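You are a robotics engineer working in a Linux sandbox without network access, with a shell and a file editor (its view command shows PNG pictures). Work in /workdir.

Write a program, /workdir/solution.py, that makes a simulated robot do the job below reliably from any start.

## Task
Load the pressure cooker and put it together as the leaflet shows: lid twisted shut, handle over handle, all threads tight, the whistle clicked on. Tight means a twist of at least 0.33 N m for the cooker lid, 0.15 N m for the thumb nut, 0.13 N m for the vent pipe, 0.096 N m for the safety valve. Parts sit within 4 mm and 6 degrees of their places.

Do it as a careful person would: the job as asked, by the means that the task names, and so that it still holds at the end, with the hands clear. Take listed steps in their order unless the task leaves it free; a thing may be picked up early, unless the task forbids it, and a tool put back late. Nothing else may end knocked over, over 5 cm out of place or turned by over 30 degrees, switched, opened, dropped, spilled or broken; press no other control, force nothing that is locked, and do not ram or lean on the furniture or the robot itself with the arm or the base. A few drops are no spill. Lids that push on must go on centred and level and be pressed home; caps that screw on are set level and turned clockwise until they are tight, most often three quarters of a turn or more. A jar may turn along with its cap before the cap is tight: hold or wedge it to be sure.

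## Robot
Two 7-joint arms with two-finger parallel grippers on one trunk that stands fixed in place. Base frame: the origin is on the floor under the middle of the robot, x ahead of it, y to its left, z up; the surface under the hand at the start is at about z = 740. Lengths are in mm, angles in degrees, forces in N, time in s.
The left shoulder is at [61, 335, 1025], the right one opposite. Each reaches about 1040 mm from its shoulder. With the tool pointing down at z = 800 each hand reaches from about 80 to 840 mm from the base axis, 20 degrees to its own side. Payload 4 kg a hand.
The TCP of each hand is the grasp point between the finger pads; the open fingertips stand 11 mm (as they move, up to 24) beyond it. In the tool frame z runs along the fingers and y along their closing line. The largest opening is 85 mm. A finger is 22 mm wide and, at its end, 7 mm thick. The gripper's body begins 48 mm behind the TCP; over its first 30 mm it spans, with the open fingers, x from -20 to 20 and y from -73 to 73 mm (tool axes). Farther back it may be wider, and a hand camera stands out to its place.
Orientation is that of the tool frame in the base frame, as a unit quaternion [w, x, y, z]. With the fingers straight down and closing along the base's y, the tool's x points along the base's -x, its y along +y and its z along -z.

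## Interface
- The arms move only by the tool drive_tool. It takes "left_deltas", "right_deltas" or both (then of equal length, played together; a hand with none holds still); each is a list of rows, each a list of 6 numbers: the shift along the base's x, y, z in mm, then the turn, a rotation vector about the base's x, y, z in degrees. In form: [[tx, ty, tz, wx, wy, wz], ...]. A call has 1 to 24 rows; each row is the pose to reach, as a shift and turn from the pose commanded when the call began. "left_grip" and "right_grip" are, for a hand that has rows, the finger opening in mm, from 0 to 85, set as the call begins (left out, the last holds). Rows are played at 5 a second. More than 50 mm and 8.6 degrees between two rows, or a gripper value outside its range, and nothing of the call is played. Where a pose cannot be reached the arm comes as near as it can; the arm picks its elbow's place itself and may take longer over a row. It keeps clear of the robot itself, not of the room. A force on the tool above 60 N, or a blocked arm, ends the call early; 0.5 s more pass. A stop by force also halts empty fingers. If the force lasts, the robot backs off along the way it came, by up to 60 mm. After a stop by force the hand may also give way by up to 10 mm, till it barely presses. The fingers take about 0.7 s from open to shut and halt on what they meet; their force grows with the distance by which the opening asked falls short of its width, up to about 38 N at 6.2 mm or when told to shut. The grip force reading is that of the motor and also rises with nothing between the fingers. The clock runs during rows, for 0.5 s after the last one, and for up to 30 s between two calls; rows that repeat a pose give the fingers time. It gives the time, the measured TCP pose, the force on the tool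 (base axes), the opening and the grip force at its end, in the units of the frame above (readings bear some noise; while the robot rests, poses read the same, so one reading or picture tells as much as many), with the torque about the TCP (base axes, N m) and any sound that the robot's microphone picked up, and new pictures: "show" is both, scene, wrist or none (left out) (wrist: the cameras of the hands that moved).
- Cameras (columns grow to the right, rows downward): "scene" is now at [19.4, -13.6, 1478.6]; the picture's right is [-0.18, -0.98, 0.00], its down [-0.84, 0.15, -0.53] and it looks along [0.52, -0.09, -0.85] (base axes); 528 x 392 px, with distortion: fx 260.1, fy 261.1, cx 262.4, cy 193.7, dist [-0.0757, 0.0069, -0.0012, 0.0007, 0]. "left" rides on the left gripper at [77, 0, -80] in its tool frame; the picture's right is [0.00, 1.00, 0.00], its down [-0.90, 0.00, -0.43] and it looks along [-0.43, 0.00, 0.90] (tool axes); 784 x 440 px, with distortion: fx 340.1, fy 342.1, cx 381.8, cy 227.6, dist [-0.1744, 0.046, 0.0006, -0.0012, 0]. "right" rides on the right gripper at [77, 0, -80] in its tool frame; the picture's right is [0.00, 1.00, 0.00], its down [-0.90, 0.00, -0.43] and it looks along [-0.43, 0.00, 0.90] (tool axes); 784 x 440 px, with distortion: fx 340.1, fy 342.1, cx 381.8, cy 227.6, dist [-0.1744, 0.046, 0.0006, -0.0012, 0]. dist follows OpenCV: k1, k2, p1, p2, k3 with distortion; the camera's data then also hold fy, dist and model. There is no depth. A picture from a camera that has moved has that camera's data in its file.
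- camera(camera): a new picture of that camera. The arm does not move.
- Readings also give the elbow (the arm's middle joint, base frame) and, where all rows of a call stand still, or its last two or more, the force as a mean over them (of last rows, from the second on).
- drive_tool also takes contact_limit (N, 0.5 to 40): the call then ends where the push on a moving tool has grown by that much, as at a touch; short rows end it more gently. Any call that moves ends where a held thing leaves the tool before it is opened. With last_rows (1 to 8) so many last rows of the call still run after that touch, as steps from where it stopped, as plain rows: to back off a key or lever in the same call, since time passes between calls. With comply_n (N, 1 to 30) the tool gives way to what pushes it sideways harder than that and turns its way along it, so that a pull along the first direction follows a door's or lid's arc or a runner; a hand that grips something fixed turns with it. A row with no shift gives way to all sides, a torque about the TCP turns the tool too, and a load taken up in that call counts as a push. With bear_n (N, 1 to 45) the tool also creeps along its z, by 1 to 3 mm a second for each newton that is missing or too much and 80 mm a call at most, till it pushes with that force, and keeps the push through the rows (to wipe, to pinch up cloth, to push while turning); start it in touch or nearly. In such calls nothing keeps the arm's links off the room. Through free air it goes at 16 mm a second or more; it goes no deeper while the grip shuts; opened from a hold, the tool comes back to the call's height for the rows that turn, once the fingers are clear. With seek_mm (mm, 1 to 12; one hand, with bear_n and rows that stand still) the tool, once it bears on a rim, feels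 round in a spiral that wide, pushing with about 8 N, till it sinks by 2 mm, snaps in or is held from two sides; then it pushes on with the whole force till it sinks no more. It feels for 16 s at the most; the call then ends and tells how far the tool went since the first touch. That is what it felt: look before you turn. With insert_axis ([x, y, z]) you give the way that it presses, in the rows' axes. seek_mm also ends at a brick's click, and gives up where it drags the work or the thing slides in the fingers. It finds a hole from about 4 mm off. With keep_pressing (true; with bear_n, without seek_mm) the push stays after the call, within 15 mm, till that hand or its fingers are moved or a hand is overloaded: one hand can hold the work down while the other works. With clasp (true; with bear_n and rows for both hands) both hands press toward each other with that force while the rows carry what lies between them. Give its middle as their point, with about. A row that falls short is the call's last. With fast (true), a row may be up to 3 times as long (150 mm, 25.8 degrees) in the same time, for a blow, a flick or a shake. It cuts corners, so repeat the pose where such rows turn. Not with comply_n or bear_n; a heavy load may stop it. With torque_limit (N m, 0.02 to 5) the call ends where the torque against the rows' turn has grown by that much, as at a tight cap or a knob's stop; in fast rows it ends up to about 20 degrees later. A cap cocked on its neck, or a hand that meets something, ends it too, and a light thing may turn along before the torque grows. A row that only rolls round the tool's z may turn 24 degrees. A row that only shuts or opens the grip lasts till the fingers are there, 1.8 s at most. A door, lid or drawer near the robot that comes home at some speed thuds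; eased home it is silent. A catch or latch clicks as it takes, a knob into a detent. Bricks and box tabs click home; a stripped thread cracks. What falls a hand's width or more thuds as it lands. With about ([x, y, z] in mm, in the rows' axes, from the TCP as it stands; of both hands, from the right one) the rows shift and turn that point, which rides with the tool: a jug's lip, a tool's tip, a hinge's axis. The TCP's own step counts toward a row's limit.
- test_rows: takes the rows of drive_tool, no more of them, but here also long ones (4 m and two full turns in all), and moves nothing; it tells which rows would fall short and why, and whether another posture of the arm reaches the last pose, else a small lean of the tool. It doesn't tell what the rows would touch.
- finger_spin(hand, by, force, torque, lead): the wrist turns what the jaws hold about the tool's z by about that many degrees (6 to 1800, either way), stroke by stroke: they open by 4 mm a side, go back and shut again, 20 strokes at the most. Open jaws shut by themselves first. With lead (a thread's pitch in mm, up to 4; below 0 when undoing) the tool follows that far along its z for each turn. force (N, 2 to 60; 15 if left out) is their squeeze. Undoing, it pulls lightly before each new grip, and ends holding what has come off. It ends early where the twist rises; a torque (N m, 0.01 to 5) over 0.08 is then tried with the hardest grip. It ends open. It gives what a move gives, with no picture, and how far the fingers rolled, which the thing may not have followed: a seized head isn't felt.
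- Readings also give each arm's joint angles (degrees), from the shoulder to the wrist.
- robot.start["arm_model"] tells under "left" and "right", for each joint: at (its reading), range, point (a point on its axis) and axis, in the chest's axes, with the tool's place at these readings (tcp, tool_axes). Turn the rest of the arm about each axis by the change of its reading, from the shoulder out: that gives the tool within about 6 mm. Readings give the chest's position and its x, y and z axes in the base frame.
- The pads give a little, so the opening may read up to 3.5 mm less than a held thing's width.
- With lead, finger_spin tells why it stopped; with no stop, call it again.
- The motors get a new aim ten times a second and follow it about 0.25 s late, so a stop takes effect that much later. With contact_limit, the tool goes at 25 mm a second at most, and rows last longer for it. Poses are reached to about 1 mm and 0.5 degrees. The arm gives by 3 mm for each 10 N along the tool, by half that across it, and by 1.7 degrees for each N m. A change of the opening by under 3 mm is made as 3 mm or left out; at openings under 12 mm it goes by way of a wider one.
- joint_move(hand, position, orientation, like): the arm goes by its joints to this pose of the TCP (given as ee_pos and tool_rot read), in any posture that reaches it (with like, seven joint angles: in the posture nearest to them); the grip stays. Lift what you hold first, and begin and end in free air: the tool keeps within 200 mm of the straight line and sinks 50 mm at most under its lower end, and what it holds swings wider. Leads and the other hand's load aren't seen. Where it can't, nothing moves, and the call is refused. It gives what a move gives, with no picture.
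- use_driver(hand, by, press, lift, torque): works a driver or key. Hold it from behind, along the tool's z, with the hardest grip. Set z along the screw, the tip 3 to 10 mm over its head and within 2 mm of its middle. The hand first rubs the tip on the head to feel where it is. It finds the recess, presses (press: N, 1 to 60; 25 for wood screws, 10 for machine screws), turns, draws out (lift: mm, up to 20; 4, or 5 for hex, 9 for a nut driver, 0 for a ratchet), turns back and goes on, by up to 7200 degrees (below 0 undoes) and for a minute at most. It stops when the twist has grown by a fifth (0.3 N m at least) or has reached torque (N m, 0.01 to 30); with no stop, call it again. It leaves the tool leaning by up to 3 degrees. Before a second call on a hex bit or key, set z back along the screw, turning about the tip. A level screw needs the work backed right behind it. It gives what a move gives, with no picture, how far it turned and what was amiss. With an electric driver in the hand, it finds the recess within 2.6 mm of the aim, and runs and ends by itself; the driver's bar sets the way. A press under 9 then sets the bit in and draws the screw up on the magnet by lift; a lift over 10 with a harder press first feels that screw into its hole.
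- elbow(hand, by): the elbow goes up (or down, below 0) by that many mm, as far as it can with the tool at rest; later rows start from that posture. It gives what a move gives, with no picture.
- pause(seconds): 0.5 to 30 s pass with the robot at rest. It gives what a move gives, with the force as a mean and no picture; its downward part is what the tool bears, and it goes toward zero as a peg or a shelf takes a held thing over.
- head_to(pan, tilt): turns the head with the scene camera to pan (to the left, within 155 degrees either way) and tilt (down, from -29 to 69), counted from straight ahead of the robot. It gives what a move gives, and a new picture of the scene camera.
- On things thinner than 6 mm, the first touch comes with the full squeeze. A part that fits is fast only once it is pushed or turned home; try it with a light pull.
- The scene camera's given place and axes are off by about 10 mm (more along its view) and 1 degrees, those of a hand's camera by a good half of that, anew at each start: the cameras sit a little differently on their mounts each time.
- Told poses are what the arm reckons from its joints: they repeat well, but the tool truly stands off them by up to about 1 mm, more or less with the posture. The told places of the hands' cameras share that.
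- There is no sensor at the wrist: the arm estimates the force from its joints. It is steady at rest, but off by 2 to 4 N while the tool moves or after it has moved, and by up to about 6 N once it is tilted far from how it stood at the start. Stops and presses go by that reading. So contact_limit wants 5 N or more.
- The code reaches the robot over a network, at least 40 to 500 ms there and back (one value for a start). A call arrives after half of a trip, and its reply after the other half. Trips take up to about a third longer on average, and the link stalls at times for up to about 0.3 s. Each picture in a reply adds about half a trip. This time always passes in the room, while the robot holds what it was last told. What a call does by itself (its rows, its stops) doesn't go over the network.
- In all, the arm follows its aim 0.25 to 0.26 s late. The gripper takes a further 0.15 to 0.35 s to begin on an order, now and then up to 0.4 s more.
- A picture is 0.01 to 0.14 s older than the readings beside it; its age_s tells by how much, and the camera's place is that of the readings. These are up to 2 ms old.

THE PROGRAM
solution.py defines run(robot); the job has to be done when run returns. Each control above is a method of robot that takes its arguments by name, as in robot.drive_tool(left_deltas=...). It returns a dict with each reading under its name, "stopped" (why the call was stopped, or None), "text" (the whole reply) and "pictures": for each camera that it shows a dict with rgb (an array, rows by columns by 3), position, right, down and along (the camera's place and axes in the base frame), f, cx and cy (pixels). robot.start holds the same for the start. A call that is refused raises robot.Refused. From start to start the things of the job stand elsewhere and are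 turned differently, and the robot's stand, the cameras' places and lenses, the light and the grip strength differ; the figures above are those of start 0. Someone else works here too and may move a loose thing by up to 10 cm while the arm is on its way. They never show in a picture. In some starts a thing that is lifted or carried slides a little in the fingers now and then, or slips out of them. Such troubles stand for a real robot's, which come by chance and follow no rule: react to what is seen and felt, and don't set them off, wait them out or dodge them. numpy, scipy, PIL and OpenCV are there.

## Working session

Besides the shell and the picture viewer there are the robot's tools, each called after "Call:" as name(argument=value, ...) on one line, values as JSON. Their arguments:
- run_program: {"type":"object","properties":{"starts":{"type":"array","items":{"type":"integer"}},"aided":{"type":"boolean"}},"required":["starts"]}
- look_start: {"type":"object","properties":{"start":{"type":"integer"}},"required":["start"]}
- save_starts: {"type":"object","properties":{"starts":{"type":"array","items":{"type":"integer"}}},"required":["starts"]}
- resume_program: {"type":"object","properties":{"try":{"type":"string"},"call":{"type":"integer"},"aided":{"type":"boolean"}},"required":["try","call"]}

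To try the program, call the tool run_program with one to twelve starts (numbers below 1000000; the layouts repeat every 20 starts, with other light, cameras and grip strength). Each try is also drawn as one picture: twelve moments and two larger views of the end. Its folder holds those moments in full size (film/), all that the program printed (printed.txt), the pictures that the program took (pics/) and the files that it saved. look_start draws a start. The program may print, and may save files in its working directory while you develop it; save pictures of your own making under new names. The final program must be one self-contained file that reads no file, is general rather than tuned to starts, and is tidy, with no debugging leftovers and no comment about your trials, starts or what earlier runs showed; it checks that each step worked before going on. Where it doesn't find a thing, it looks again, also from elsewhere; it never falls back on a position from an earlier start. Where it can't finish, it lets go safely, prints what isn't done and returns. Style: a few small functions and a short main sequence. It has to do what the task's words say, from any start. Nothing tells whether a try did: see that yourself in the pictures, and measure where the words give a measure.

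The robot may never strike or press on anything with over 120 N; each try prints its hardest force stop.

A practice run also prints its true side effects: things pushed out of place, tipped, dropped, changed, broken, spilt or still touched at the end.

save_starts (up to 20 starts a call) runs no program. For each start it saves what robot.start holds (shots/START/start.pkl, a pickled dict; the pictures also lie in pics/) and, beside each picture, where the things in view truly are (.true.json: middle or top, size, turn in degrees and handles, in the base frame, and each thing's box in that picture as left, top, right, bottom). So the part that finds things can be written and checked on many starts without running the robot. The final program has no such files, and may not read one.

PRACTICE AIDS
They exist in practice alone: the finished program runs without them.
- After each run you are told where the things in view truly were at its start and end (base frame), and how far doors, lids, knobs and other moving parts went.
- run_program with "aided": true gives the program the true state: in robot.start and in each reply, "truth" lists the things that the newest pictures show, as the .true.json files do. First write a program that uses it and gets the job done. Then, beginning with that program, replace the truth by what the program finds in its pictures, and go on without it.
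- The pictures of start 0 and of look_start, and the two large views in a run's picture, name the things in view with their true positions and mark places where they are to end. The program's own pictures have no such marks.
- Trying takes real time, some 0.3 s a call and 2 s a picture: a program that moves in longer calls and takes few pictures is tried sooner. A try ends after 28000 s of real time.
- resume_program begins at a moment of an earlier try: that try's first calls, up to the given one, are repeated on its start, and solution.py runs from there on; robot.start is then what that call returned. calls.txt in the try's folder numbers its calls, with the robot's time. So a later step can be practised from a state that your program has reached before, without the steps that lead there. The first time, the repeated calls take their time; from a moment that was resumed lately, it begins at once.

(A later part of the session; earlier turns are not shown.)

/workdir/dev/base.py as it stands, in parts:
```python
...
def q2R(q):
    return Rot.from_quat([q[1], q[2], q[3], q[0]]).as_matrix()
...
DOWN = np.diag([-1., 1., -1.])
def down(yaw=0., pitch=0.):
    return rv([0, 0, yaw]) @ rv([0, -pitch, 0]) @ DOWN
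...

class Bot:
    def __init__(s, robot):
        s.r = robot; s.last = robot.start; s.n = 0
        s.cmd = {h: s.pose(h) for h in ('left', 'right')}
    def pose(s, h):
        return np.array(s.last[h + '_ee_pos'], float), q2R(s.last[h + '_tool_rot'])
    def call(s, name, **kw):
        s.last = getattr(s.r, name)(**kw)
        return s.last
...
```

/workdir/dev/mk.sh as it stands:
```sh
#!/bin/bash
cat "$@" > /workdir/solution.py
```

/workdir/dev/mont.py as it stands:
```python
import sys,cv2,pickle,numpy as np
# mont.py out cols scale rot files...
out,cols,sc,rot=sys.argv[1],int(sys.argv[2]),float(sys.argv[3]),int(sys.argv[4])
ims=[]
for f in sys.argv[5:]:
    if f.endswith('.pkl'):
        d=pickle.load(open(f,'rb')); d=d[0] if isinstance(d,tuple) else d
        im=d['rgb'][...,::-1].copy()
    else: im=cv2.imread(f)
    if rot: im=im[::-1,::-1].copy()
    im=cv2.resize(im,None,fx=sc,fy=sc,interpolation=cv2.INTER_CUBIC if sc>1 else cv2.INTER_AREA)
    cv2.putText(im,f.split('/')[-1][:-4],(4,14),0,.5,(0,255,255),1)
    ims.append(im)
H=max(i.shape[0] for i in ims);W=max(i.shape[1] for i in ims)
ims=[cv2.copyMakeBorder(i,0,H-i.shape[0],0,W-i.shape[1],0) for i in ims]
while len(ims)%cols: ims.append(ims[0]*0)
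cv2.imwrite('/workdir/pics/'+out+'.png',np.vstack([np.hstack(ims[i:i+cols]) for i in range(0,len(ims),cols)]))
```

```bash
cd /workdir/dev; python3 - <<'EOF'
s=open('base.py').read()
i=s.index('class Bot')
s=s[:i]+'''STD = ('clock', 'left_', 'right_', 'chest', 'head')
class Bot:
    def __init__(s, robot):
        s.r = robot; s.last = robot.start; s.n = 0; s.quiet = False
        s.cmd = {h: s.pose(h) for h in ('left', 'right')}
        s.log = open('log.txt', 'w')
    def pose(s, h):
        return np.array(s.last[h + '_ee_pos'], float), q2R(s.last[h + '_tool_rot'])
    def call(s, name, **kw):
        s.last = r = getattr(s.r, name)(**kw); s.n += 1
        s.log.write(f'#{s.n} {name} { {k: (np.round(v[-1], 1).tolist(), len(v)) if "deltas" in k else v for k, v in kw.items()} }\\n{r["text"]}\\n'); s.log.flush()
        extra = [l for l in r['text'].split('\\n') if l and not l.startswith(STD)]
        if extra and name != 'camera': print(f'  #{s.n} {name}:', ' | '.join(extra))
        return r
    def st(s, h, tag=''):
        r = s.last
        print(f'#{s.n} {tag}', h, 'p', r[h + '_ee_pos'], 'F', r[h + '_contact_force'], 'T', r[h + '_torque'], 'w', r[h + '_gripper_width'], 'g', r[h + '_grasp_force'], 'j7', r[h + '_joint angles'][5:])
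    def sync(s, h):
        s.cmd[h] = s.pose(h)
    def go(s, h, p=None, R=None, grip=None, step=45., astep=8., hold=0, **kw):
        p0, R0 = s.cmd[h]
        p = p0 if p is None else np.array(p, float); R = R0 if R is None else R
        d = p - p0; w = Rot.from_matrix(R @ R0.T).as_rotvec(degrees=True)
        n = int(max(1, np.ceil(np.linalg.norm(d) / step), np.ceil(np.linalg.norm(w) / astep)))
        k = 0
        while k < n:
            m = min(24 - hold, n - k)
            rows = [list(map(float, np.r_[d, w] * (i + 1) / n)) for i in range(m)]
            a = {h + '_deltas': rows + rows[-1:] * hold}
            if grip is not None: a[h + '_grip'] = grip
            r = s.call('drive_tool', **a, **kw); k += m
            if r['stopped'] or 'measured one' in r['text']:
                s.sync(h); return r
        s.cmd[h] = (p, R)
        if np.linalg.norm(s.pose(h)[0] - p) > 5: print('  OFF', s.n, np.round(s.pose(h)[0] - p, 1))
        return r
    def by(s, h, d, **kw):
        return s.go(h, s.cmd[h][0] + d, **kw)
    def grip(s, h, w):
        return s.go(h, grip=w)
    def shot(s, cam, name=None):
        old = s.last
        r = s.call('camera', camera=cam)
        if 'left_ee_pos' not in r: s.last = old
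        pic = r['pictures'][cam]
        if cam != 'scene': pic['tcp'] = s.pose(cam); pic['width'] = s.last[cam + '_gripper_width']
        if name: pickle.dump((pic, r.get('truth')), open(name + '.pkl', 'wb'))
        return pic
    def look(s, h, target, dist, yaw=0., tilt=0., name=None):
        R = down(yaw, tilt - 25.5)
        c = np.array(target, float) - dist * (R @ [-0.43, 0, 0.903])
        s.go(h, c - R @ [77, 0, -80], R)
        return s.shot(h, name)
    def truth(s, *names):
        for t in s.call('camera', camera='scene')['truth']:
            if t['name'] in names: print('   TRUE', t['name'], t['centre'], t['yaw'], t['tilt'], t['foot_top_z'])
'''
open('base.py','w').write(s)
EOF
cat > e2.py <<'EOF'

def run(robot):
    b = Bot(robot)
    b.go('left', [400, 350, 1150])
    print(b.last['text']); print(b.last.keys())
    P = np.array([411.5, -90, 870])
    b.go('right', [330, -200, 1050])
    b.look('right', P + [-85, 0, -10], 130, 0, 80, 'rim0')
    print(b.last['text']); print(b.last.keys())
    b.look('right', P + [-85, 0, 0], 110, 0, 55, 'rim1')
    b.look('right', P + [-85, 0, -50], 190, 0, 88, 'rim2')
    b.go('right', [330, -200, 1050], DOWN)
    b.go('right', [400, -250, 1050], down(-90))
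    b.go('right', P + [0, -60, 150], down(-90))
    b.shot('right', 'in0')
    # closed fingers down in the pot, at the pan wall's radius
    b.go('right', P + [0, 0, 60], down(-90), grip=0)
    b.shot('right', 'in1')
    for r_ in (55, 45, 35):
        b.go('right', P + [-r_, 0, 30])
        b.go('right', P + [-r_, 0, -100], step=5, contact_limit=6)
        b.st('right', f'r={r_}')
        b.go('right', P + [-r_, 0, 30])
    b.go('right', P + [0, -30, 30])
    b.go('right', P + [0, -30, -125], step=5, contact_limit=6)
    b.st('right', 'cam side')
    b.shot('right', 'in2')
    b.go('right', P + [0, -30, 100])
    b.go('right', [400, -350, 1050], grip=85)
    b.go('left', [400, 200, 1000], down(90))
    b.look('left', [499, 220, 780], 140, 90, 70, 'lid0')
    b.go('left', [400, 200, 1000], down(90))
    b.look('left', [500, -88, 850], 190, -60, 75, 'pothandle')
    b.truth('pressure cooker')
EOF
./mk.sh base.py e2.py
```

```text
(no output)
```

Call:
run_program(starts=[0], aided=true)

```text
start 0: the program ran to its end; ended at 60 s after 35 calls; force stops 0; side effects: none; picture: runs/003_start0/film.png
truly, at the start (base frame, mm): pressure cooker middle [465.0, -88.0, 805.0], turned -88.0 degrees; ring trivet middle [353.0, -303.0, 752.0], turned -91.0 degrees; dal pan middle [512.0, -334.0, 765.0], turned -91.0 degrees; rice pan middle [355.0, -461.0, 765.0], turned -91.0 degrees; pan cover middle [354.0, 150.0, 757.0], turned -86.0 degrees; gasket middle [512.0, -334.0, 755.0], turned -91.0 degrees; lid handle middle [618.0, 110.0, 757.0], turned 104.0 degrees; fibre washer middle [309.0, 351.0, 753.0], turned -86.0 degrees; fibre washer middle [312.0, 299.0, 753.0], turned -86.0 degrees; cooker lid middle [499.0, 274.0, 770.0], turned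 -176.0 degrees; thumb nut middle [362.0, 351.0, 750.0], turned -86.0 degrees; thumb nut middle [365.0, 299.0, 750.0], turned -86.0 degrees; vent pipe middle [559.0, -494.0, 760.0], turned -91.0 degrees; safety valve middle [331.0, 246.0, 752.0], turned -86.0 degrees; whistle weight middle [484.0, -492.0, 761.0], turned -91.0 degrees; cooker pans tray middle [447.0, -386.0, 746.0], turned -91.0 degrees
truly, at the end (base frame, mm): pressure cooker middle [448.0, -33.0, 805.0], turned -87.0 degrees; ring trivet middle [353.0, -303.0, 752.0], turned -91.0 degrees; dal pan middle [512.0, -334.0, 765.0], turned -91.0 degrees; rice pan middle [355.0, -461.0, 765.0], turned -91.0 degrees; pan cover middle [354.0, 150.0, 757.0], turned -86.0 degrees; gasket middle [512.0, -334.0, 755.0], turned -91.0 degrees; fibre washer middle [309.0, 351.0, 753.0], turned -86.0 degrees; fibre washer middle [312.0, 299.0, 753.0], turned -86.0 degrees; cooker lid middle [499.0, 274.0, 770.0], turned -176.0 degrees; thumb nut middle [362.0, 351.0, 750.0], turned -86.0 degrees; thumb nut middle [365.0, 299.0, 750.0], turned -86.0 degrees; vent pipe middle [559.0, -494.0, 760.0], turned -91.0 degrees; safety valve middle [331.0, 246.0, 752.0], turned -86.0 degrees; whistle weight middle [484.0, -492.0, 761.0], turned -91.0 degrees; cooker lid tray middle [441.0, 238.0, 746.0], turned -86.0 degrees; cooker pans tray middle [447.0, -386.0, 746.0], turned -91.0 degrees
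00.0]
  #16 drive_tool: right joints allow a turn about the tool's z of: [300.0, -190.0] | stopped in row 3 (right hand): the force on the tool changed by as much as was asked; the commanded pose now lies on the row's line, as far along as the tool got
#16 r=55 right p [356.6, -90.3, 894.4] F [-0.8, -0.4, 1.5] T [0.13, -0.33, 0.12] w 0.0 g 28.4 j7 [47.8, 40.2]
  #17 drive_tool: right joints allow a turn about the tool's z of: [300.0, -200.0]
  #18 drive_tool: right joints allow a turn about the tool's z of: [300.0, -190.0]
  #19 drive_tool: right joints allow a turn about the tool's z of: [290.0, -190.0] | stopped in row 11 (right hand): the force on the tool changed by as much as was asked; the commanded pose now lies on the row's line, as far along as the tool got
#19 r=45 right p [366.3, -89.4, 856.1] F [-0.1, -0.4, 3.1] T [0.1, -0.1, 0.04] w 0.0 g 30.2 j7 [41.8, 38.8]
  #20 drive_tool: right joints allow a turn about the tool's z of: [300.0, -190.0]
  #21 drive_tool: right joints allow a turn about the tool's z of: [300.0, -190.0]
  #22 drive_tool: right joints allow a turn about the tool's z of: [290.0, -190.0] | stopped in row 12 (right hand): the force on the tool changed by as much as was asked; the commanded pose now lies on the row's line, as far along as the tool got
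#22 r=35 right p [377.1, -89.9, 849.9] F [-1.1, -0.5, 0.8] T [0.08, -0.21, 0.02] w 0.0 g 29.6 j7 [41.5, 39.4]
  #23 drive_tool: right joints allow a turn about the tool's z of: [300.0, -190.0]
  #24 drive_tool: right joints allow a turn about the tool's z of: [300.0, -180.0]
  #25 drive_tool: right joints allow a turn about the tool's z of: [300.0, -180.0] | stopped in row 3 (right hand): the force on the tool changed by as much as was asked; the commanded pose now lies on the row's line, as far along as the tool got
#25 cam side right p [411.5, -120.8, 894.2] F [-0.6, -0.7, 1.2] T [0.04, -0.23, -0.11] w 0.0 g 30.8 j7 [49.9, 48.2]
  #27 drive_tool: right joints allow a turn about the tool's z of: [300.0, -180.0]
  #28 drive_tool: right joints allow a turn about the tool's z of: [270.0, -80.0]
  #29 drive_tool: left joints allow a turn about the tool's z of: [180.0, -240.0]
  #30 drive_tool: left joints allow a turn about the tool's z of: [160.0, -280.0]
  #32 drive_tool: left joints allow a turn about the tool's z of: [180.0, -240.0]
  #33 drive_tool: left joints allow a turn about the tool's z of: [130.0, -330.0]
   TRUE pressure cooker [448.0, -33.0, 805.0] -87.0 0 [740.0, 870.0]
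```

```bash
cd /workdir/dev; R=../runs/003_start0; head -c 3000 $R/printed.txt; python3 mont.py a 2 1.25 1 $R/{rim0,rim1,rim2,in0,lid0,pothandle}.pkl
```

```text
  #1 drive_tool: left joints allow a turn about the tool's z of: [0.0, -350.0]
clock: 2.5
left_ee_pos: [400.1, 349.9, 1150.2]
left_tool_rot: [0.001, -0.001, 1.0, -0.001]
left_contact_force: [-1.8, -0.2, -0.1]
left_torque: [0.01, -0.36, -0.15]
left_gripper_width: 85.1
left_grasp_force: 0.1
left_joint angles: [-54.1, 8.7, -59.4, 82.3, 7.5, 93.1, 175.3]
left_elbow: [87.2, 382.0, 1442.1]
right_ee_pos: [455.8, -296.6, 1040.7]
right_tool_rot: [0.001, -0.001, 1.0, 0.0]
right_contact_force: [-0.9, 0.0, -0.2]
right_torque: [0.03, -0.24, 0.06]
right_gripper_width: 85.1
right_grasp_force: 0.0
right_joint angles: [-44.2, 32.2, -79.1, 91.2, 31.8, 83.1, 143.0]
right_elbow: [209.8, -490.0, 1383.9]
left joints allow a turn about the tool's z of: [0.0, -350.0]
chest position: [0.1, -0.0, 1024.8]
chest axes: [[1.0, 0.0, 0.0], [0.0, 1.0, 0.0], [0.0, 0.0, 1.0]]
head pan, tilt: [-10.3, 58.2]
dict_keys(['stopped', 'text', 'clock', 'left_ee_pos', 'left_tool_rot', 'left_contact_force', 'left_torque', 'left_gripper_width', 'left_grasp_force', 'left_joint angles', 'left_elbow', 'right_ee_pos', 'right_tool_rot', 'right_contact_force', 'right_torque', 'right_gripper_width', 'right_grasp_force', 'right_joint angles', 'right_elbow', "left joints allow a turn about the tool's z of", 'chest position', 'chest axes', 'head pan, tilt', 'truth', 'pictures'])
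  #2 drive_tool: right joints allow a turn about the tool's z of: [330.0, -100.0]
  #3 drive_tool: right joints allow a turn about the tool's z of: [360.0, -160.0]
clock: 7.0
left_ee_pos: [400.1, 349.7, 1149.9]
left_tool_rot: [0.0, -0.001, 1.0, 0.0]
left_contact_force: [-1.6, 0.9, -0.5]
left_torque: [-0.19, -0.16, 0.01]
left_gripper_width: 85.1
left_grasp_force: 0.2
left_joint angles: [-53.8, 8.8, -59.3, 82.3, 7.5, 93.1, 175.2]
left_elbow: [88.0, 383.1, 1440.8]
right_ee_pos: [308.1, -90.6, 898.7]
right_tool_rot: [0.458, 0.002, 0.889, 0.001]
right_contact_force: [1.0, -0.7, 2.1]
right_torque: [0.1, 0.28, 0.17]
right_gripper_width: 85.1
right_grasp_force: 0.0
right_joint angles: [-45.1, -52.3, -105.5, 143.1, 68.7, 3.1, 34.3]
right_elbow: [-186.7, -100.8, 1276.9]
right joints allow a turn about the tool's z of: [360.0, -160.0]
chest position: [0.1, -0.0, 1024.8]
chest axes: [[1.0, 0.0, 0.0], [0.0, 1.0, 0.0], [0.0, 0.0, 1.0]]
head pan, tilt: [-10.3, 58.2]
dict_keys(['stopped', 'text', 'clock', 'left_ee_pos', 'left_tool_rot', 'left_contact_force', 'left_torque', 'left_gripper_width', 'left_grasp_force', 'left_joint angles', 'left_elbow', 'right_ee_pos', 'right_tool_rot', 'right_contact_force', 'right_torque', 'right_gripper_width', 'right_grasp_force', 'right_joint angles', 'right_elbow', "right joints allow a turn about the tool's z of", 'chest position', 'chest axes', 'head pan, tilt', 'truth', 'pictures'])
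  #5 drive_tool: right joints allow a turn about the tool's z of: [240.0, -100.0]
  #7 drive_tool: right joints allow a turn about the tool's z of: [340.0, -180.0]
  #9 drive_tool: right joints allow a turn about the tool's z o
```

View /workdir/pics/a.png

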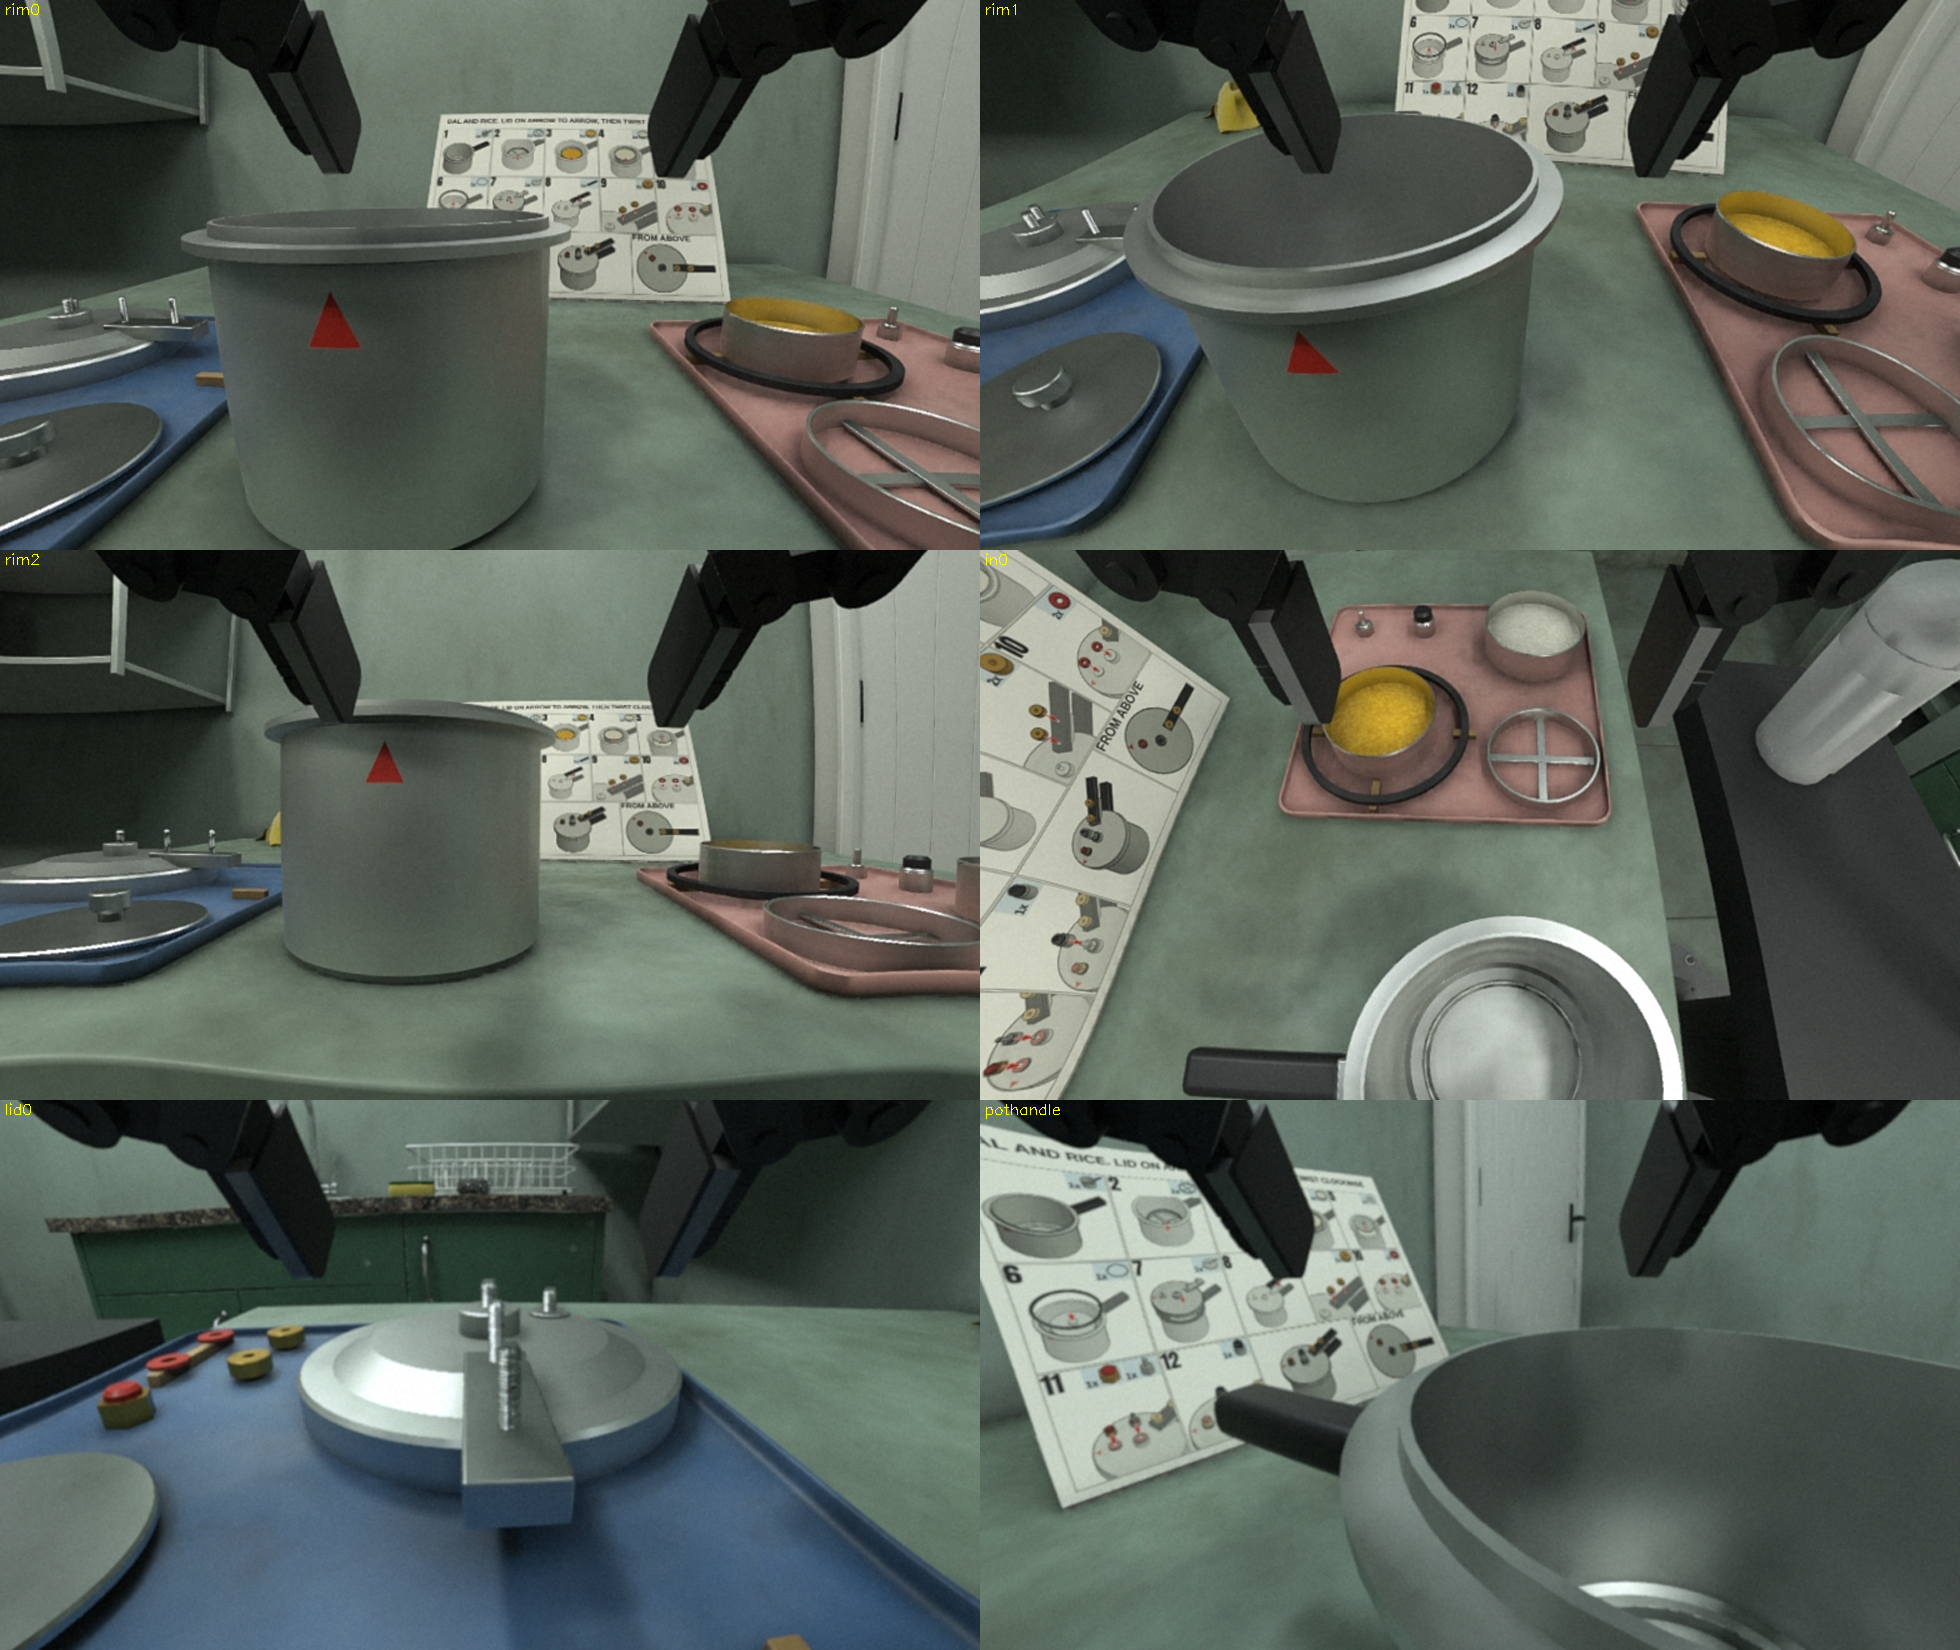

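View /workdir/runs/003_start0/film.png

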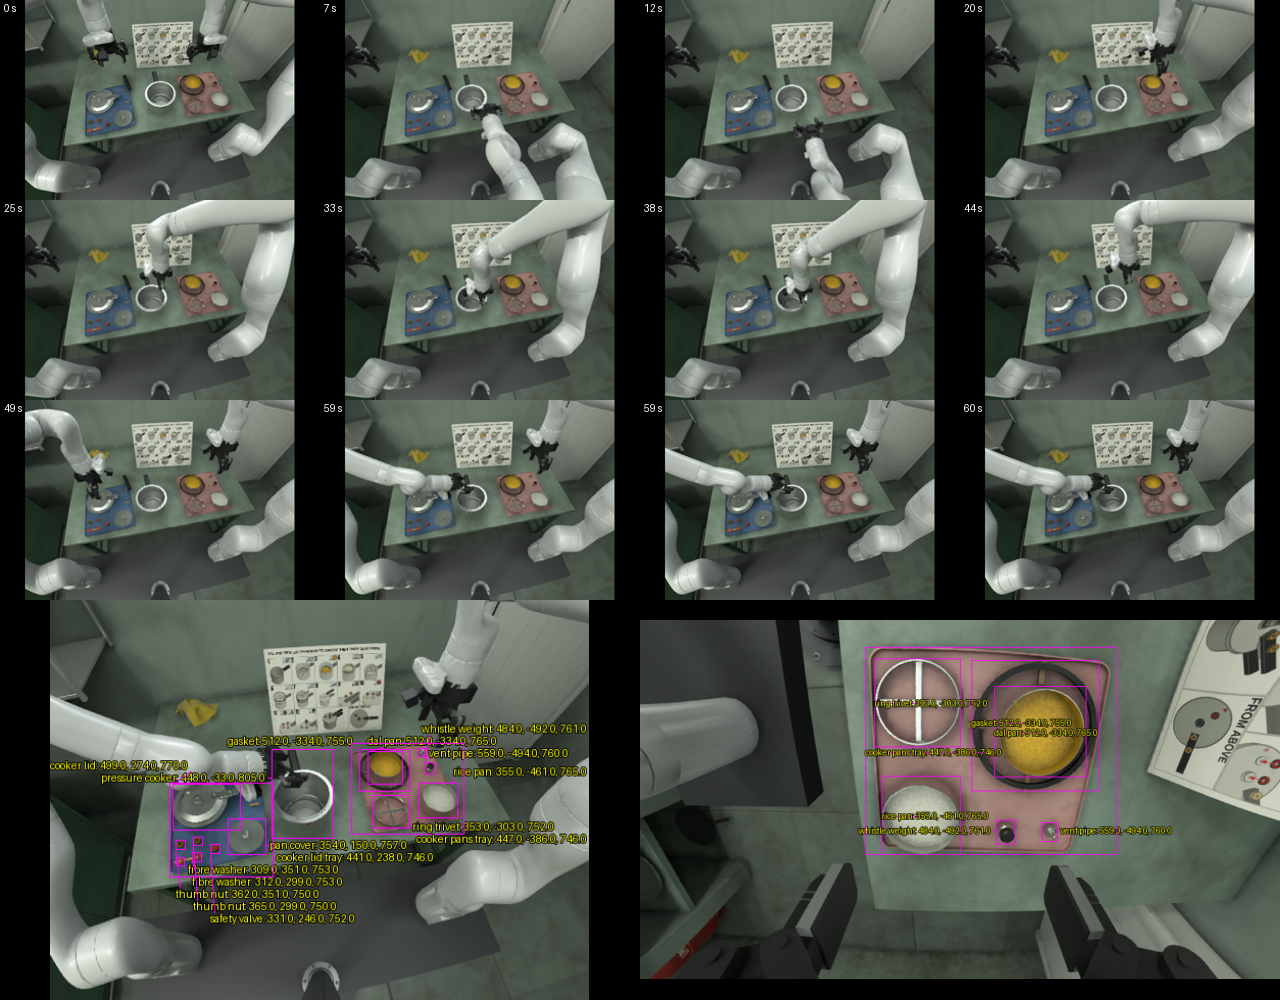

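```bash
cd /workdir/dev; python3 - <<'EOF'
s=open('base.py').read()
s=s.replace("STD = ('clock', 'left_', 'right_', 'chest', 'head')","STD = ('clock', 'left_', 'right_', 'chest', 'head', 'left joints', 'right joints')")
s=s.replace("print(f'  #{s.n} {name}:', ' | '.join(extra))","print(f'  #{s.n} {name}:', ' | '.join(extra).replace('the commanded pose now lies on the row\\'s line, as far along as the tool got', 'ONLINE').replace('the force on the tool changed by as much as was asked', 'TOUCH'))")
s=s.replace("""        for t in s.call('camera', camera='scene')['truth']:
            if t['name'] in names: print('   TRUE', t['name'], t['centre'], t['yaw'], t['tilt'], t['foot_top_z'])
""","""        out = []
        for t in s.call('camera', camera=cam)['truth']:
            if t['name'] in names:
                print('   TRUE', t['name'], t['centre'], t['yaw'], t['tilt'], t['foot_top_z']); out.append(t)
        return out
    def pot(s, cam='scene'):
        t = s.truth('pressure cooker', cam=cam)[0]
        a = np.radians(t['yaw'] + 90)
        return np.array([t['centre'][0] - 53.5 * np.cos(a), t['centre'][1] - 53.5 * np.sin(a), 870]), t['yaw'] + 90
""").replace("def truth(s, *names):","def truth(s, *names, cam='scene'):")
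open('base.py','w').write(s)
EOF
cat > e3.py <<'EOF'

def run(robot):
    b = Bot(robot)
    b.go('left', [400, 250, 1100], down(60))
    P, a = b.pot()
    b.go('right', P + [0, -60, 150], down(-90))
    P, a = b.pot('right')
    b.go('right', P + [0, 0, 60], down(-90), grip=0)
    P, a = b.pot('right')
    for r_ in (55, 45, 35, 25):
        b.go('right', P + [-r_, 0, 10])
        b.go('right', P + [-r_, 0, -100], step=5, contact_limit=6)
        b.st('right', f'r={r_}')
        b.go('right', P + [-r_, 0, 10])
    P, a = b.pot('right')
    for d in (0, -30):
        b.go('right', P + [0, d, 10])
        b.go('right', P + [0, d, -125], step=6, contact_limit=6)
        b.st('right', f'cam side {d}')
        b.go('right', P + [0, d, 10])
    P, a = b.pot('right')
    b.go('right', P + [0, -30, 100])
    # rice pan by its wall
    c = np.array(b.truth('rice pan')[0]['centre'])
    g = np.array([c[0] + 54.5, c[1], 787 + 24 - 12])
    b.go('right', g + [0, 0, 100], grip=20)
    b.go('right', g, step=10, contact_limit=8); b.st('right', 'at pan')
    b.grip('right', 0); b.st('right', 'gripped')
    b.shot('right', 'held0')
    b.by('right', [0, 0, 20], step=10, hold=4); b.st('right', 'lifted')
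    b.truth('rice pan')
    b.go('right', [400, -100, 1100], step=30, hold=3); b.st('right', 'carried')
    b.truth('rice pan')
    b.shot('right', 'held1')
    b.go('left', [400, 250, 1100], down(-60))
    b.look('left', [370, -80, 1090], 210, -90, 88, 'side0')
    b.look('left', [345, -60, 1060], 170, -90, 110, 'side1')
    b.truth('rice pan')
EOF
./mk.sh base.py e3.py
```

```text
(no output)
```

Call:
run_program(starts=[0], aided=true)

```text
start 0: the program crashed; ended at 63 s after 37 calls; force stops 0; side effects: pc rice is still touched; picture: runs/004_start0/film.png
truly, at the start (base frame, mm): pressure cooker middle [465.0, -88.0, 805.0], turned -88.0 degrees; ring trivet middle [353.0, -303.0, 752.0], turned -91.0 degrees; dal pan middle [512.0, -334.0, 765.0], turned -91.0 degrees; rice pan middle [355.0, -461.0, 765.0], turned -91.0 degrees; pan cover middle [354.0, 150.0, 757.0], turned -86.0 degrees; gasket middle [512.0, -334.0, 755.0], turned -91.0 degrees; lid handle middle [618.0, 110.0, 757.0], turned 104.0 degrees; fibre washer middle [309.0, 351.0, 753.0], turned -86.0 degrees; fibre washer middle [312.0, 299.0, 753.0], turned -86.0 degrees; cooker lid middle [499.0, 274.0, 770.0], turned -176.0 degrees; thumb nut middle [362.0, 351.0, 750.0], turned -86.0 degrees; thumb nut middle [365.0, 299.0, 750.0], turned -86.0 degrees; vent pipe middle [559.0, -494.0, 760.0], turned -91.0 degrees; safety valve middle [331.0, 246.0, 752.0], turned -86.0 degrees; whistle weight middle [484.0, -492.0, 761.0], turned -91.0 degrees; cooker pans tray middle [447.0, -386.0, 746.0], turned -91.0 degrees
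truly, at the end (base frame, mm): pressure cooker middle [463.0, -88.0, 805.0], turned -88.0 degrees; ring trivet middle [353.0, -303.0, 752.0], turned -91.0 degrees; dal pan middle [512.0, -334.0, 765.0], turned -91.0 degrees; rice pan middle [347.0, -101.0, 1066.0], turned -92.0 degrees; pan cover middle [354.0, 150.0, 757.0], turned -86.0 degrees; gasket middle [512.0, -334.0, 755.0], turned -91.0 degrees; lid handle middle [618.0, 110.0, 757.0], turned 104.0 degrees; fibre washer middle [309.0, 351.0, 753.0], turned -86.0 degrees; fibre washer middle [312.0, 299.0, 753.0], turned -86.0 degrees; cooker lid middle [499.0, 274.0, 770.0], turned -176.0 degrees; thumb nut middle [362.0, 351.0, 750.0], turned -86.0 degrees; thumb nut middle [365.0, 299.0, 750.0], turned -86.0 degrees; vent pipe middle [559.0, -494.0, 760.0], turned -91.0 degrees; safety valve middle [331.0, 246.0, 752.0], turned -86.0 degrees; whistle weight middle [484.0, -492.0, 761.0], turned -91.0 degrees; cooker lid tray middle [441.0, 238.0, 746.0], turned -86.0 degrees
; ONLINE
#8 r=55 right p [356.5, -89.7, 853.2] F [-1.2, -1.5, 2.0] T [0.21, -0.23, -0.1] w 0.0 g 30.5 j7 [45.1, 21.0]
  #11 drive_tool: stopped in row 9 (right hand): TOUCH; ONLINE
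#11 r=45 right p [367.2, -89.7, 847.4] F [1.3, -0.7, 0.9] T [0.07, 0.02, 0.1] w 0.0 g 30.7 j7 [45.0, 21.9]
  #14 drive_tool: stopped in row 11 (right hand): TOUCH; ONLINE
#14 r=35 right p [376.5, -90.7, 834.9] F [2.7, 0.7, 1.3] T [-0.12, 0.28, -0.01] w 0.0 g 30.0 j7 [43.7, 22.2]
  #17 drive_tool: stopped in row 14 (right hand): TOUCH; ONLINE
#17 r=25 right p [387.3, -89.2, 820.9] F [0.9, 1.0, 2.1] T [-0.2, 0.04, -0.13] w 0.0 g 30.6 j7 [42.5, 22.5]
   TRUE pressure cooker [463.0, -88.0, 805.0] -88.0 0 [740.0, 870.0]
  #21 drive_tool: stopped in row 18 (right hand): TOUCH; ONLINE
#21 cam side 0 right p [407.8, -90.2, 782.7] F [-0.3, 0.3, 1.0] T [-0.04, -0.07, -0.01] w 0.0 g 31.1 j7 [38.2, 22.2]
  #24 drive_tool: stopped in row 18 (right hand): TOUCH; ONLINE
#24 cam side -30 right p [409.7, -120.0, 786.9] F [0.0, 0.7, 2.4] T [-0.16, -0.05, -0.02] w 0.0 g 30.0 j7 [37.1, 25.7]
   TRUE pressure cooker [463.0, -88.0, 805.0] -88.0 0 [740.0, 870.0]
   TRUE rice pan [355.0, -461.0, 765.0] -91.0 0 [744.0, 787.0]
#30 at pan right p [409.1, -461.0, 799.3] F [0.8, -0.2, 0.5] T [0.05, 0.12, -0.12] w 20.0 g 0.1 j7 [33.7, 79.6]
#31 gripped right p [408.8, -461.1, 799.4] F [-0.7, 0.4, 3.0] T [0.14, 0.17, -0.01] w 4.3 g 35.4 j7 [33.7, 79.6]
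#33 lifted right p [409.6, -461.3, 819.2] F [0.6, 0.6, -3.0] T [-0.05, -0.11, -0.08] w 4.3 g 35.1 j7 [37.2, 81.8]
   TRUE rice pan [356.0, -461.0, 785.0] -92.0 1 [763.0, 807.0]
#35 carried right p [399.7, -100.4, 1100.2] F [-1.4, 0.0, -2.0] T [-0.08, -0.44, -0.05] w 4.3 g 35.3 j7 [87.1, 41.9]
   TRUE rice pan [347.0, -101.0, 1066.0] -92.0 1 [1043.0, 1088.0]
Traceback (most recent call last):
  File "solution.py", line 132, in run
    b.shot('right', 'held1')
    ~~~~~~^^^^^^^^^^^^^^^^^^
  File "solution.py", line 81, in shot
    if cam != 'scene': pic['tcp'] = s.pose(cam); pic['width'] = s.last[cam + '_gripper_width']
                                    ~~~~~~^^^^^
  File "solution.py", line 43, in pose
    return np.array(s.last[h + '_ee_pos'], float), q2R(s.last[h + '_tool_rot'])
                    ~~~~~~^^^^^^^^^^^^^^^
KeyError: 'right_ee_pos'
```

```bash
cd /workdir/dev; python3 - <<'EOF'
s=open('base.py').read()
s=s.replace("        s.last = r = getattr(s.r, name)(**kw); s.n += 1\n","        r = getattr(s.r, name)(**kw); s.n += 1\n        if 'left_ee_pos' in r: s.last = r\n")
open('base.py','w').write(s)
EOF
cat > e4.py <<'EOF'

def show(b, tag, c):
    b.go('right', [400, -100, 1100], step=30, hold=3); b.st('right', 'carried')
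    b.shot('right', tag + 'held')
    b.look('left', c, 190, -90, 90, tag + '0')
    b.look('left', c, 170, -90, 108, tag + '1')
    b.look('left', c, 300, -90, 90)

def run(robot):
    b = Bot(robot)
    b.go('left', [400, 250, 1100], down(-30))
    b.go('right', [400, -400, 1000], down(-90))
    c = np.array(b.truth('rice pan')[0]['centre'])
    g = np.array([c[0] + 54.5, c[1], 787 + 24 - 12])
    b.go('right', g + [0, 0, 100], grip=20)
    b.go('right', g, step=10, contact_limit=8); b.st('right', 'at pan')
    b.grip('right', 0); b.st('right', 'gripped')
    b.by('right', [0, 0, 200], step=20, hold=4); b.st('right', 'lifted')
    show(b, 'pan', [345, -100, 1060])
    b.go('right', g + [0, 0, 200]); b.go('right', g + [0, 0, 15]); b.go('right', g, step=5)
    b.grip('right', 20)
    # depth of the rice
    b.by('right', [0, 0, 40]); b.go('right', [c[0], c[1], 830], grip=0)
    b.by('right', [0, 0, -60], step=3, contact_limit=5); b.st('right', 'rice top')
    b.by('right', [0, 0, 100])
    t = b.truth('ring trivet')[0]; c = np.array(t['centre'])
    b.go('right', [c[0], c[1], 830], down(-90))
    b.by('right', [0, 0, -60], step=3, contact_limit=5); b.st('right', 'cross top')
    b.by('right', [0, 0, 30]); b.by('right', [25, 25, 0])
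    b.by('right', [0, 0, -60], step=3, contact_limit=5); b.st('right', 'tray top')
    z = b.pose('right')[0][2]
    b.by('right', [0, 0, 40])
    b.go('right', [c[0], c[1], 820], down(t['yaw'] - 45), grip=46)
    b.go('right', [c[0], c[1], z + 1], step=4, contact_limit=6); b.st('right', 'at trivet')
    b.shot('right', 'trivet_at')
    b.grip('right', 0); b.st('right', 'gripped')
    b.by('right', [0, 0, 200], step=20, hold=4); b.st('right', 'lifted')
    b.truth('ring trivet', cam='right')
    show(b, 'triv', [400, -100, 1085])
EOF
./mk.sh base.py e4.py
```

```text
(no output)
```

Call:
run_program(starts=[0], aided=true)

```text
start 0: the program ran to its end; ended at 80 s after 44 calls; force stops 0; side effects: none; picture: runs/005_start0/film.png
truly, at the start (base frame, mm): pressure cooker middle [465.0, -88.0, 805.0], turned -88.0 degrees; ring trivet middle [353.0, -303.0, 752.0], turned -91.0 degrees; dal pan middle [512.0, -334.0, 765.0], turned -91.0 degrees; rice pan middle [355.0, -461.0, 765.0], turned -91.0 degrees; pan cover middle [354.0, 150.0, 757.0], turned -86.0 degrees; gasket middle [512.0, -334.0, 755.0], turned -91.0 degrees; lid handle middle [618.0, 110.0, 757.0], turned 104.0 degrees; fibre washer middle [309.0, 351.0, 753.0], turned -86.0 degrees; fibre washer middle [312.0, 299.0, 753.0], turned -86.0 degrees; cooker lid middle [499.0, 274.0, 770.0], turned -176.0 degrees; thumb nut middle [362.0, 351.0, 750.0], turned -86.0 degrees; thumb nut middle [365.0, 299.0, 750.0], turned -86.0 degrees; vent pipe middle [559.0, -494.0, 760.0], turned -91.0 degrees; safety valve middle [331.0, 246.0, 752.0], turned -86.0 degrees; whistle weight middle [484.0, -492.0, 761.0], turned -91.0 degrees; cooker pans tray middle [447.0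, -386.0, 746.0], turned -91.0 degrees
truly, at the end (base frame, mm): pressure cooker middle [465.0, -88.0, 805.0], turned -88.0 degrees; ring trivet middle [352.0, -303.0, 752.0], turned -90.0 degrees; dal pan middle [512.0, -334.0, 765.0], turned -91.0 degrees; rice pan middle [356.0, -462.0, 765.0], turned -92.0 degrees; pan cover middle [354.0, 150.0, 757.0], turned -86.0 degrees; gasket middle [512.0, -334.0, 755.0], turned -91.0 degrees; lid handle middle [618.0, 110.0, 757.0], turned 104.0 degrees; fibre washer middle [309.0, 351.0, 753.0], turned -86.0 degrees; fibre washer middle [312.0, 299.0, 753.0], turned -86.0 degrees; cooker lid middle [499.0, 274.0, 770.0], turned -176.0 degrees; thumb nut middle [362.0, 351.0, 750.0], turned -86.0 degrees; thumb nut middle [365.0, 299.0, 750.0], turned -86.0 degrees; vent pipe middle [559.0, -494.0, 760.0], turned -91.0 degrees; safety valve middle [331.0, 246.0, 752.0], turned -86.0 degrees; whistle weight middle [484.0, -492.0, 761.0], turned -91.0 degrees; cooker lid tray middle [441.0, 238.0, 746.0], turned -86.0 degrees
   TRUE rice pan [355.0, -461.0, 765.0] -91.0 0 [744.0, 787.0]
#5 at pan right p [409.1, -460.9, 798.6] F [-0.1, -1.2, 1.0] T [0.14, -0.23, -0.04] w 20.0 g 0.0 j7 [37.1, 72.4]
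#6 gripped right p [409.0, -460.9, 798.8] F [-0.9, -1.1, 2.6] T [0.18, -0.22, -0.05] w 4.3 g 35.7 j7 [37.0, 72.3]
#7 lifted right p [409.1, -461.2, 999.2] F [-0.8, -0.8, -1.4] T [0.13, -0.44, -0.02] w 4.3 g 34.6 j7 [68.6, 91.8]
#8 carried right p [399.8, -100.0, 1100.5] F [2.1, -0.9, -1.0] T [0.03, 0.21, 0.0] w 4.3 g 35.3 j7 [88.6, 37.5]
  #22 drive_tool: stopped in row 14 (right hand): TOUCH; ONLINE
#22 rice top right p [355.2, -462.1, 793.0] F [0.6, -0.1, 1.1] T [-0.07, -0.1, -0.02] w 0.0 g 30.3 j7 [30.4, 71.0]
   TRUE ring trivet [353.0, -303.0, 752.0] -91.0 0 [744.0, 761.0]
  #26 drive_tool: stopped in row 20 (right hand): TOUCH; ONLINE
#26 cross top right p [352.0, -303.2, 772.8] F [-0.5, -0.1, 1.8] T [-0.08, -0.19, -0.1] w 0.0 g 27.4 j7 [20.5, 37.8]
  #29 drive_tool: stopped in row 14 (right hand): TOUCH; ONLINE
#29 tray top right p [378.4, -277.1, 768.3] F [-0.5, 0.9, 1.1] T [-0.15, -0.22, -0.04] w 0.0 g 30.3 j7 [23.4, 36.4]
#32 at trivet right p [352.5, -302.9, 769.3] F [-0.4, 0.5, 0.9] T [-0.09, -0.1, 0.18] w 45.5 g 0.0 j7 [16.6, 7.8]
#34 gripped right p [353.3, -303.0, 772.9] F [-1.4, -0.2, 13.1] T [0.15, -0.28, -0.14] w 0.0 g 27.7 j7 [17.0, 7.9]
  #35 drive_tool: stopped in row 3 (right hand): the held thing left the tool; the commanded pose is now the measured one
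#35 lifted right p [352.5, -303.0, 814.9] F [0.5, -0.5, 0.3] T [0.17, -0.05, -0.13] w 0.0 g 30.6 j7 [26.5, 13.5]
   TRUE ring trivet [352.0, -303.0, 752.0] -90.0 0 [744.0, 761.0]
#37 carried right p [400.1, -100.0, 1100.6] F [-0.8, 0.3, 1.3] T [-0.17, -0.26, -0.06] w 0.0 g 30.3 j7 [86.5, -0.3]
```

```bash
cd /workdir/dev; R=../runs/005_start0; python3 mont.py a 2 1 1 $R/{pan0,pan1,panheld,trivet_at}.pkl
```

```text
(no output)
```

View /workdir/pics/a.png

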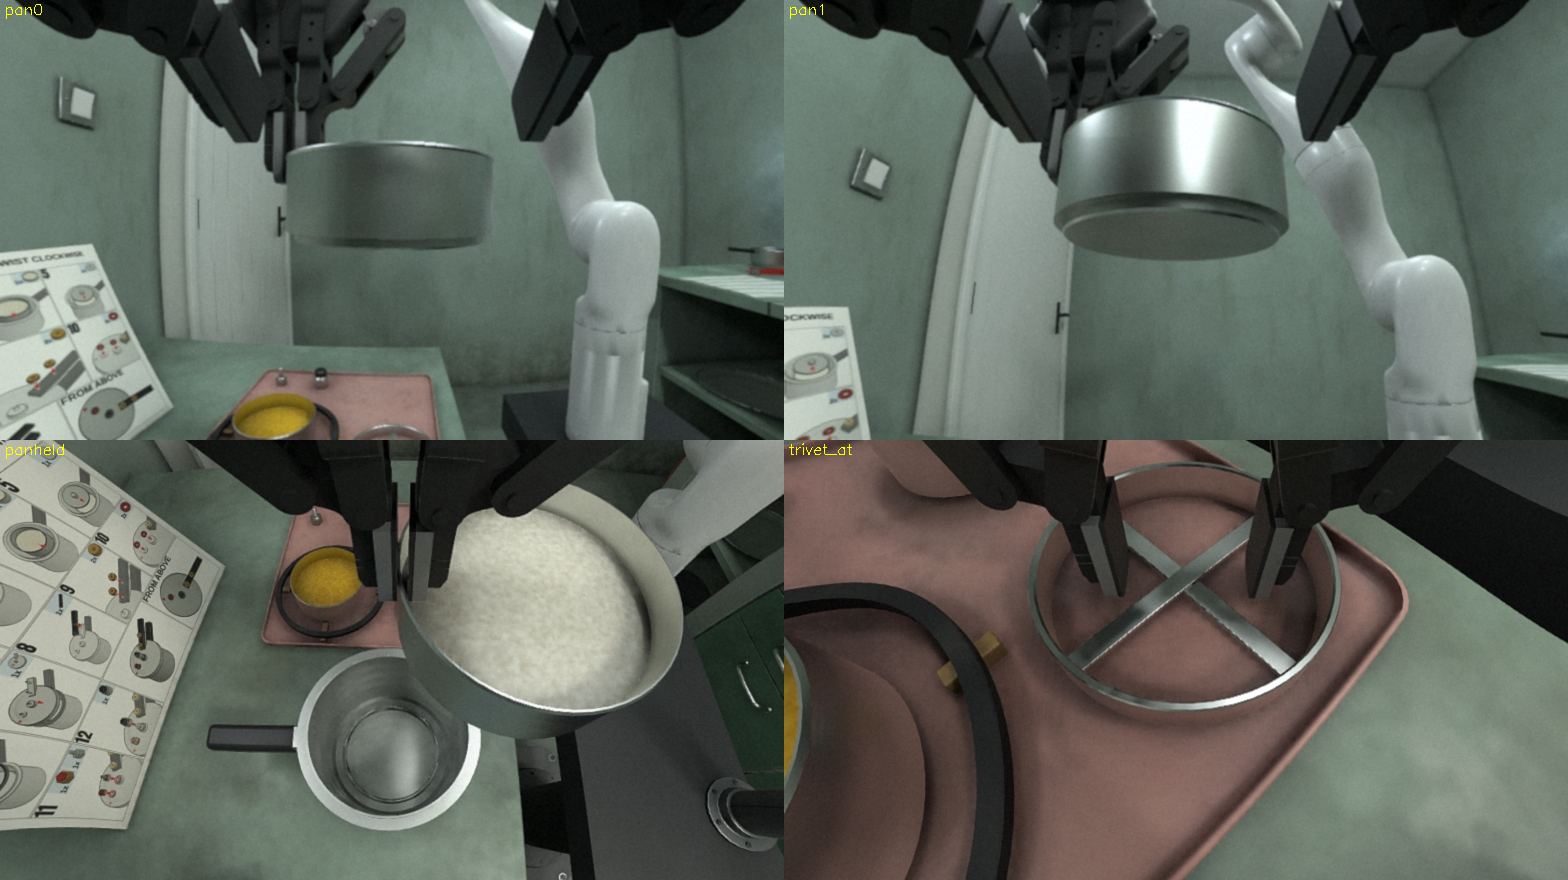

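```bash
cd /workdir/dev; cat > e5.py <<'EOF'

def run(robot):
    b = Bot(robot)
    b.go('left', [400, 250, 1100], down(-30))
    b.go('right', [400, -300, 1000], down(-90))
    t = b.truth('ring trivet', cam='right')[0]; c = np.array(t['centre'])
    R = down(t['yaw'])
    g = c - 18 * R[:, 0]
    b.go('right', [g[0], g[1], 785], R, grip=22)
    b.by('right', [0, 0, -25], step=3, contact_limit=5); b.st('right', 'tray')
    b.by('right', [0, 0, .7])
    b.shot('right', 'trivet_at')
    b.grip('right', 0); b.st('right', 'gripped')
    b.by('right', [0, 0, 200], step=20, hold=4); b.st('right', 'lifted')
    b.truth('ring trivet', cam='right')
    b.go('right', [400, -100, 1100], down(0), step=30, hold=3); b.st('right', 'carried')
    b.shot('right', 'held')
    b.look('left', [370, -100, 1150], 230, -90, 90, 's0')
    b.look('left', [400, -100, 1080], 170, -90, 100, 's1')
    b.look('left', [400, -100, 1080], 300, -90, 90)
    b.go('right', None, down(-90))
    b.look('left', [400, -100, 1150], 260, -90, 90, 's2')
    b.go('left', [400, 250, 1100], down(-30))
    P, a = b.pot()
    b.go('right', P + [0, -18, 60], down(-90))
    P, a = b.pot('right')
    b.go('right', P + [0, -18, 0], down(-90))
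    b.go('right', P + [0, -18, -110], step=6, contact_limit=6); b.st('right', 'in pot')
    b.shot('right', 'inpot')
    b.truth('ring trivet', 'pressure cooker', cam='right')
    b.by('right', [0, 0, 20])
    b.go('right', P + [0, -18, -70], down(-90, -8))
    b.go('right', P + [0, -18, -110], step=4, contact_limit=6); b.st('right', 'in pot')
    b.truth('ring trivet', 'pressure cooker', cam='right')
    b.grip('right', 18)
    b.truth('ring trivet', 'pressure cooker', cam='right')
    b.by('right', [0, 0, 200])
    b.shot('right', 'after')
EOF
./mk.sh base.py e5.py
```

```text
(no output)
```

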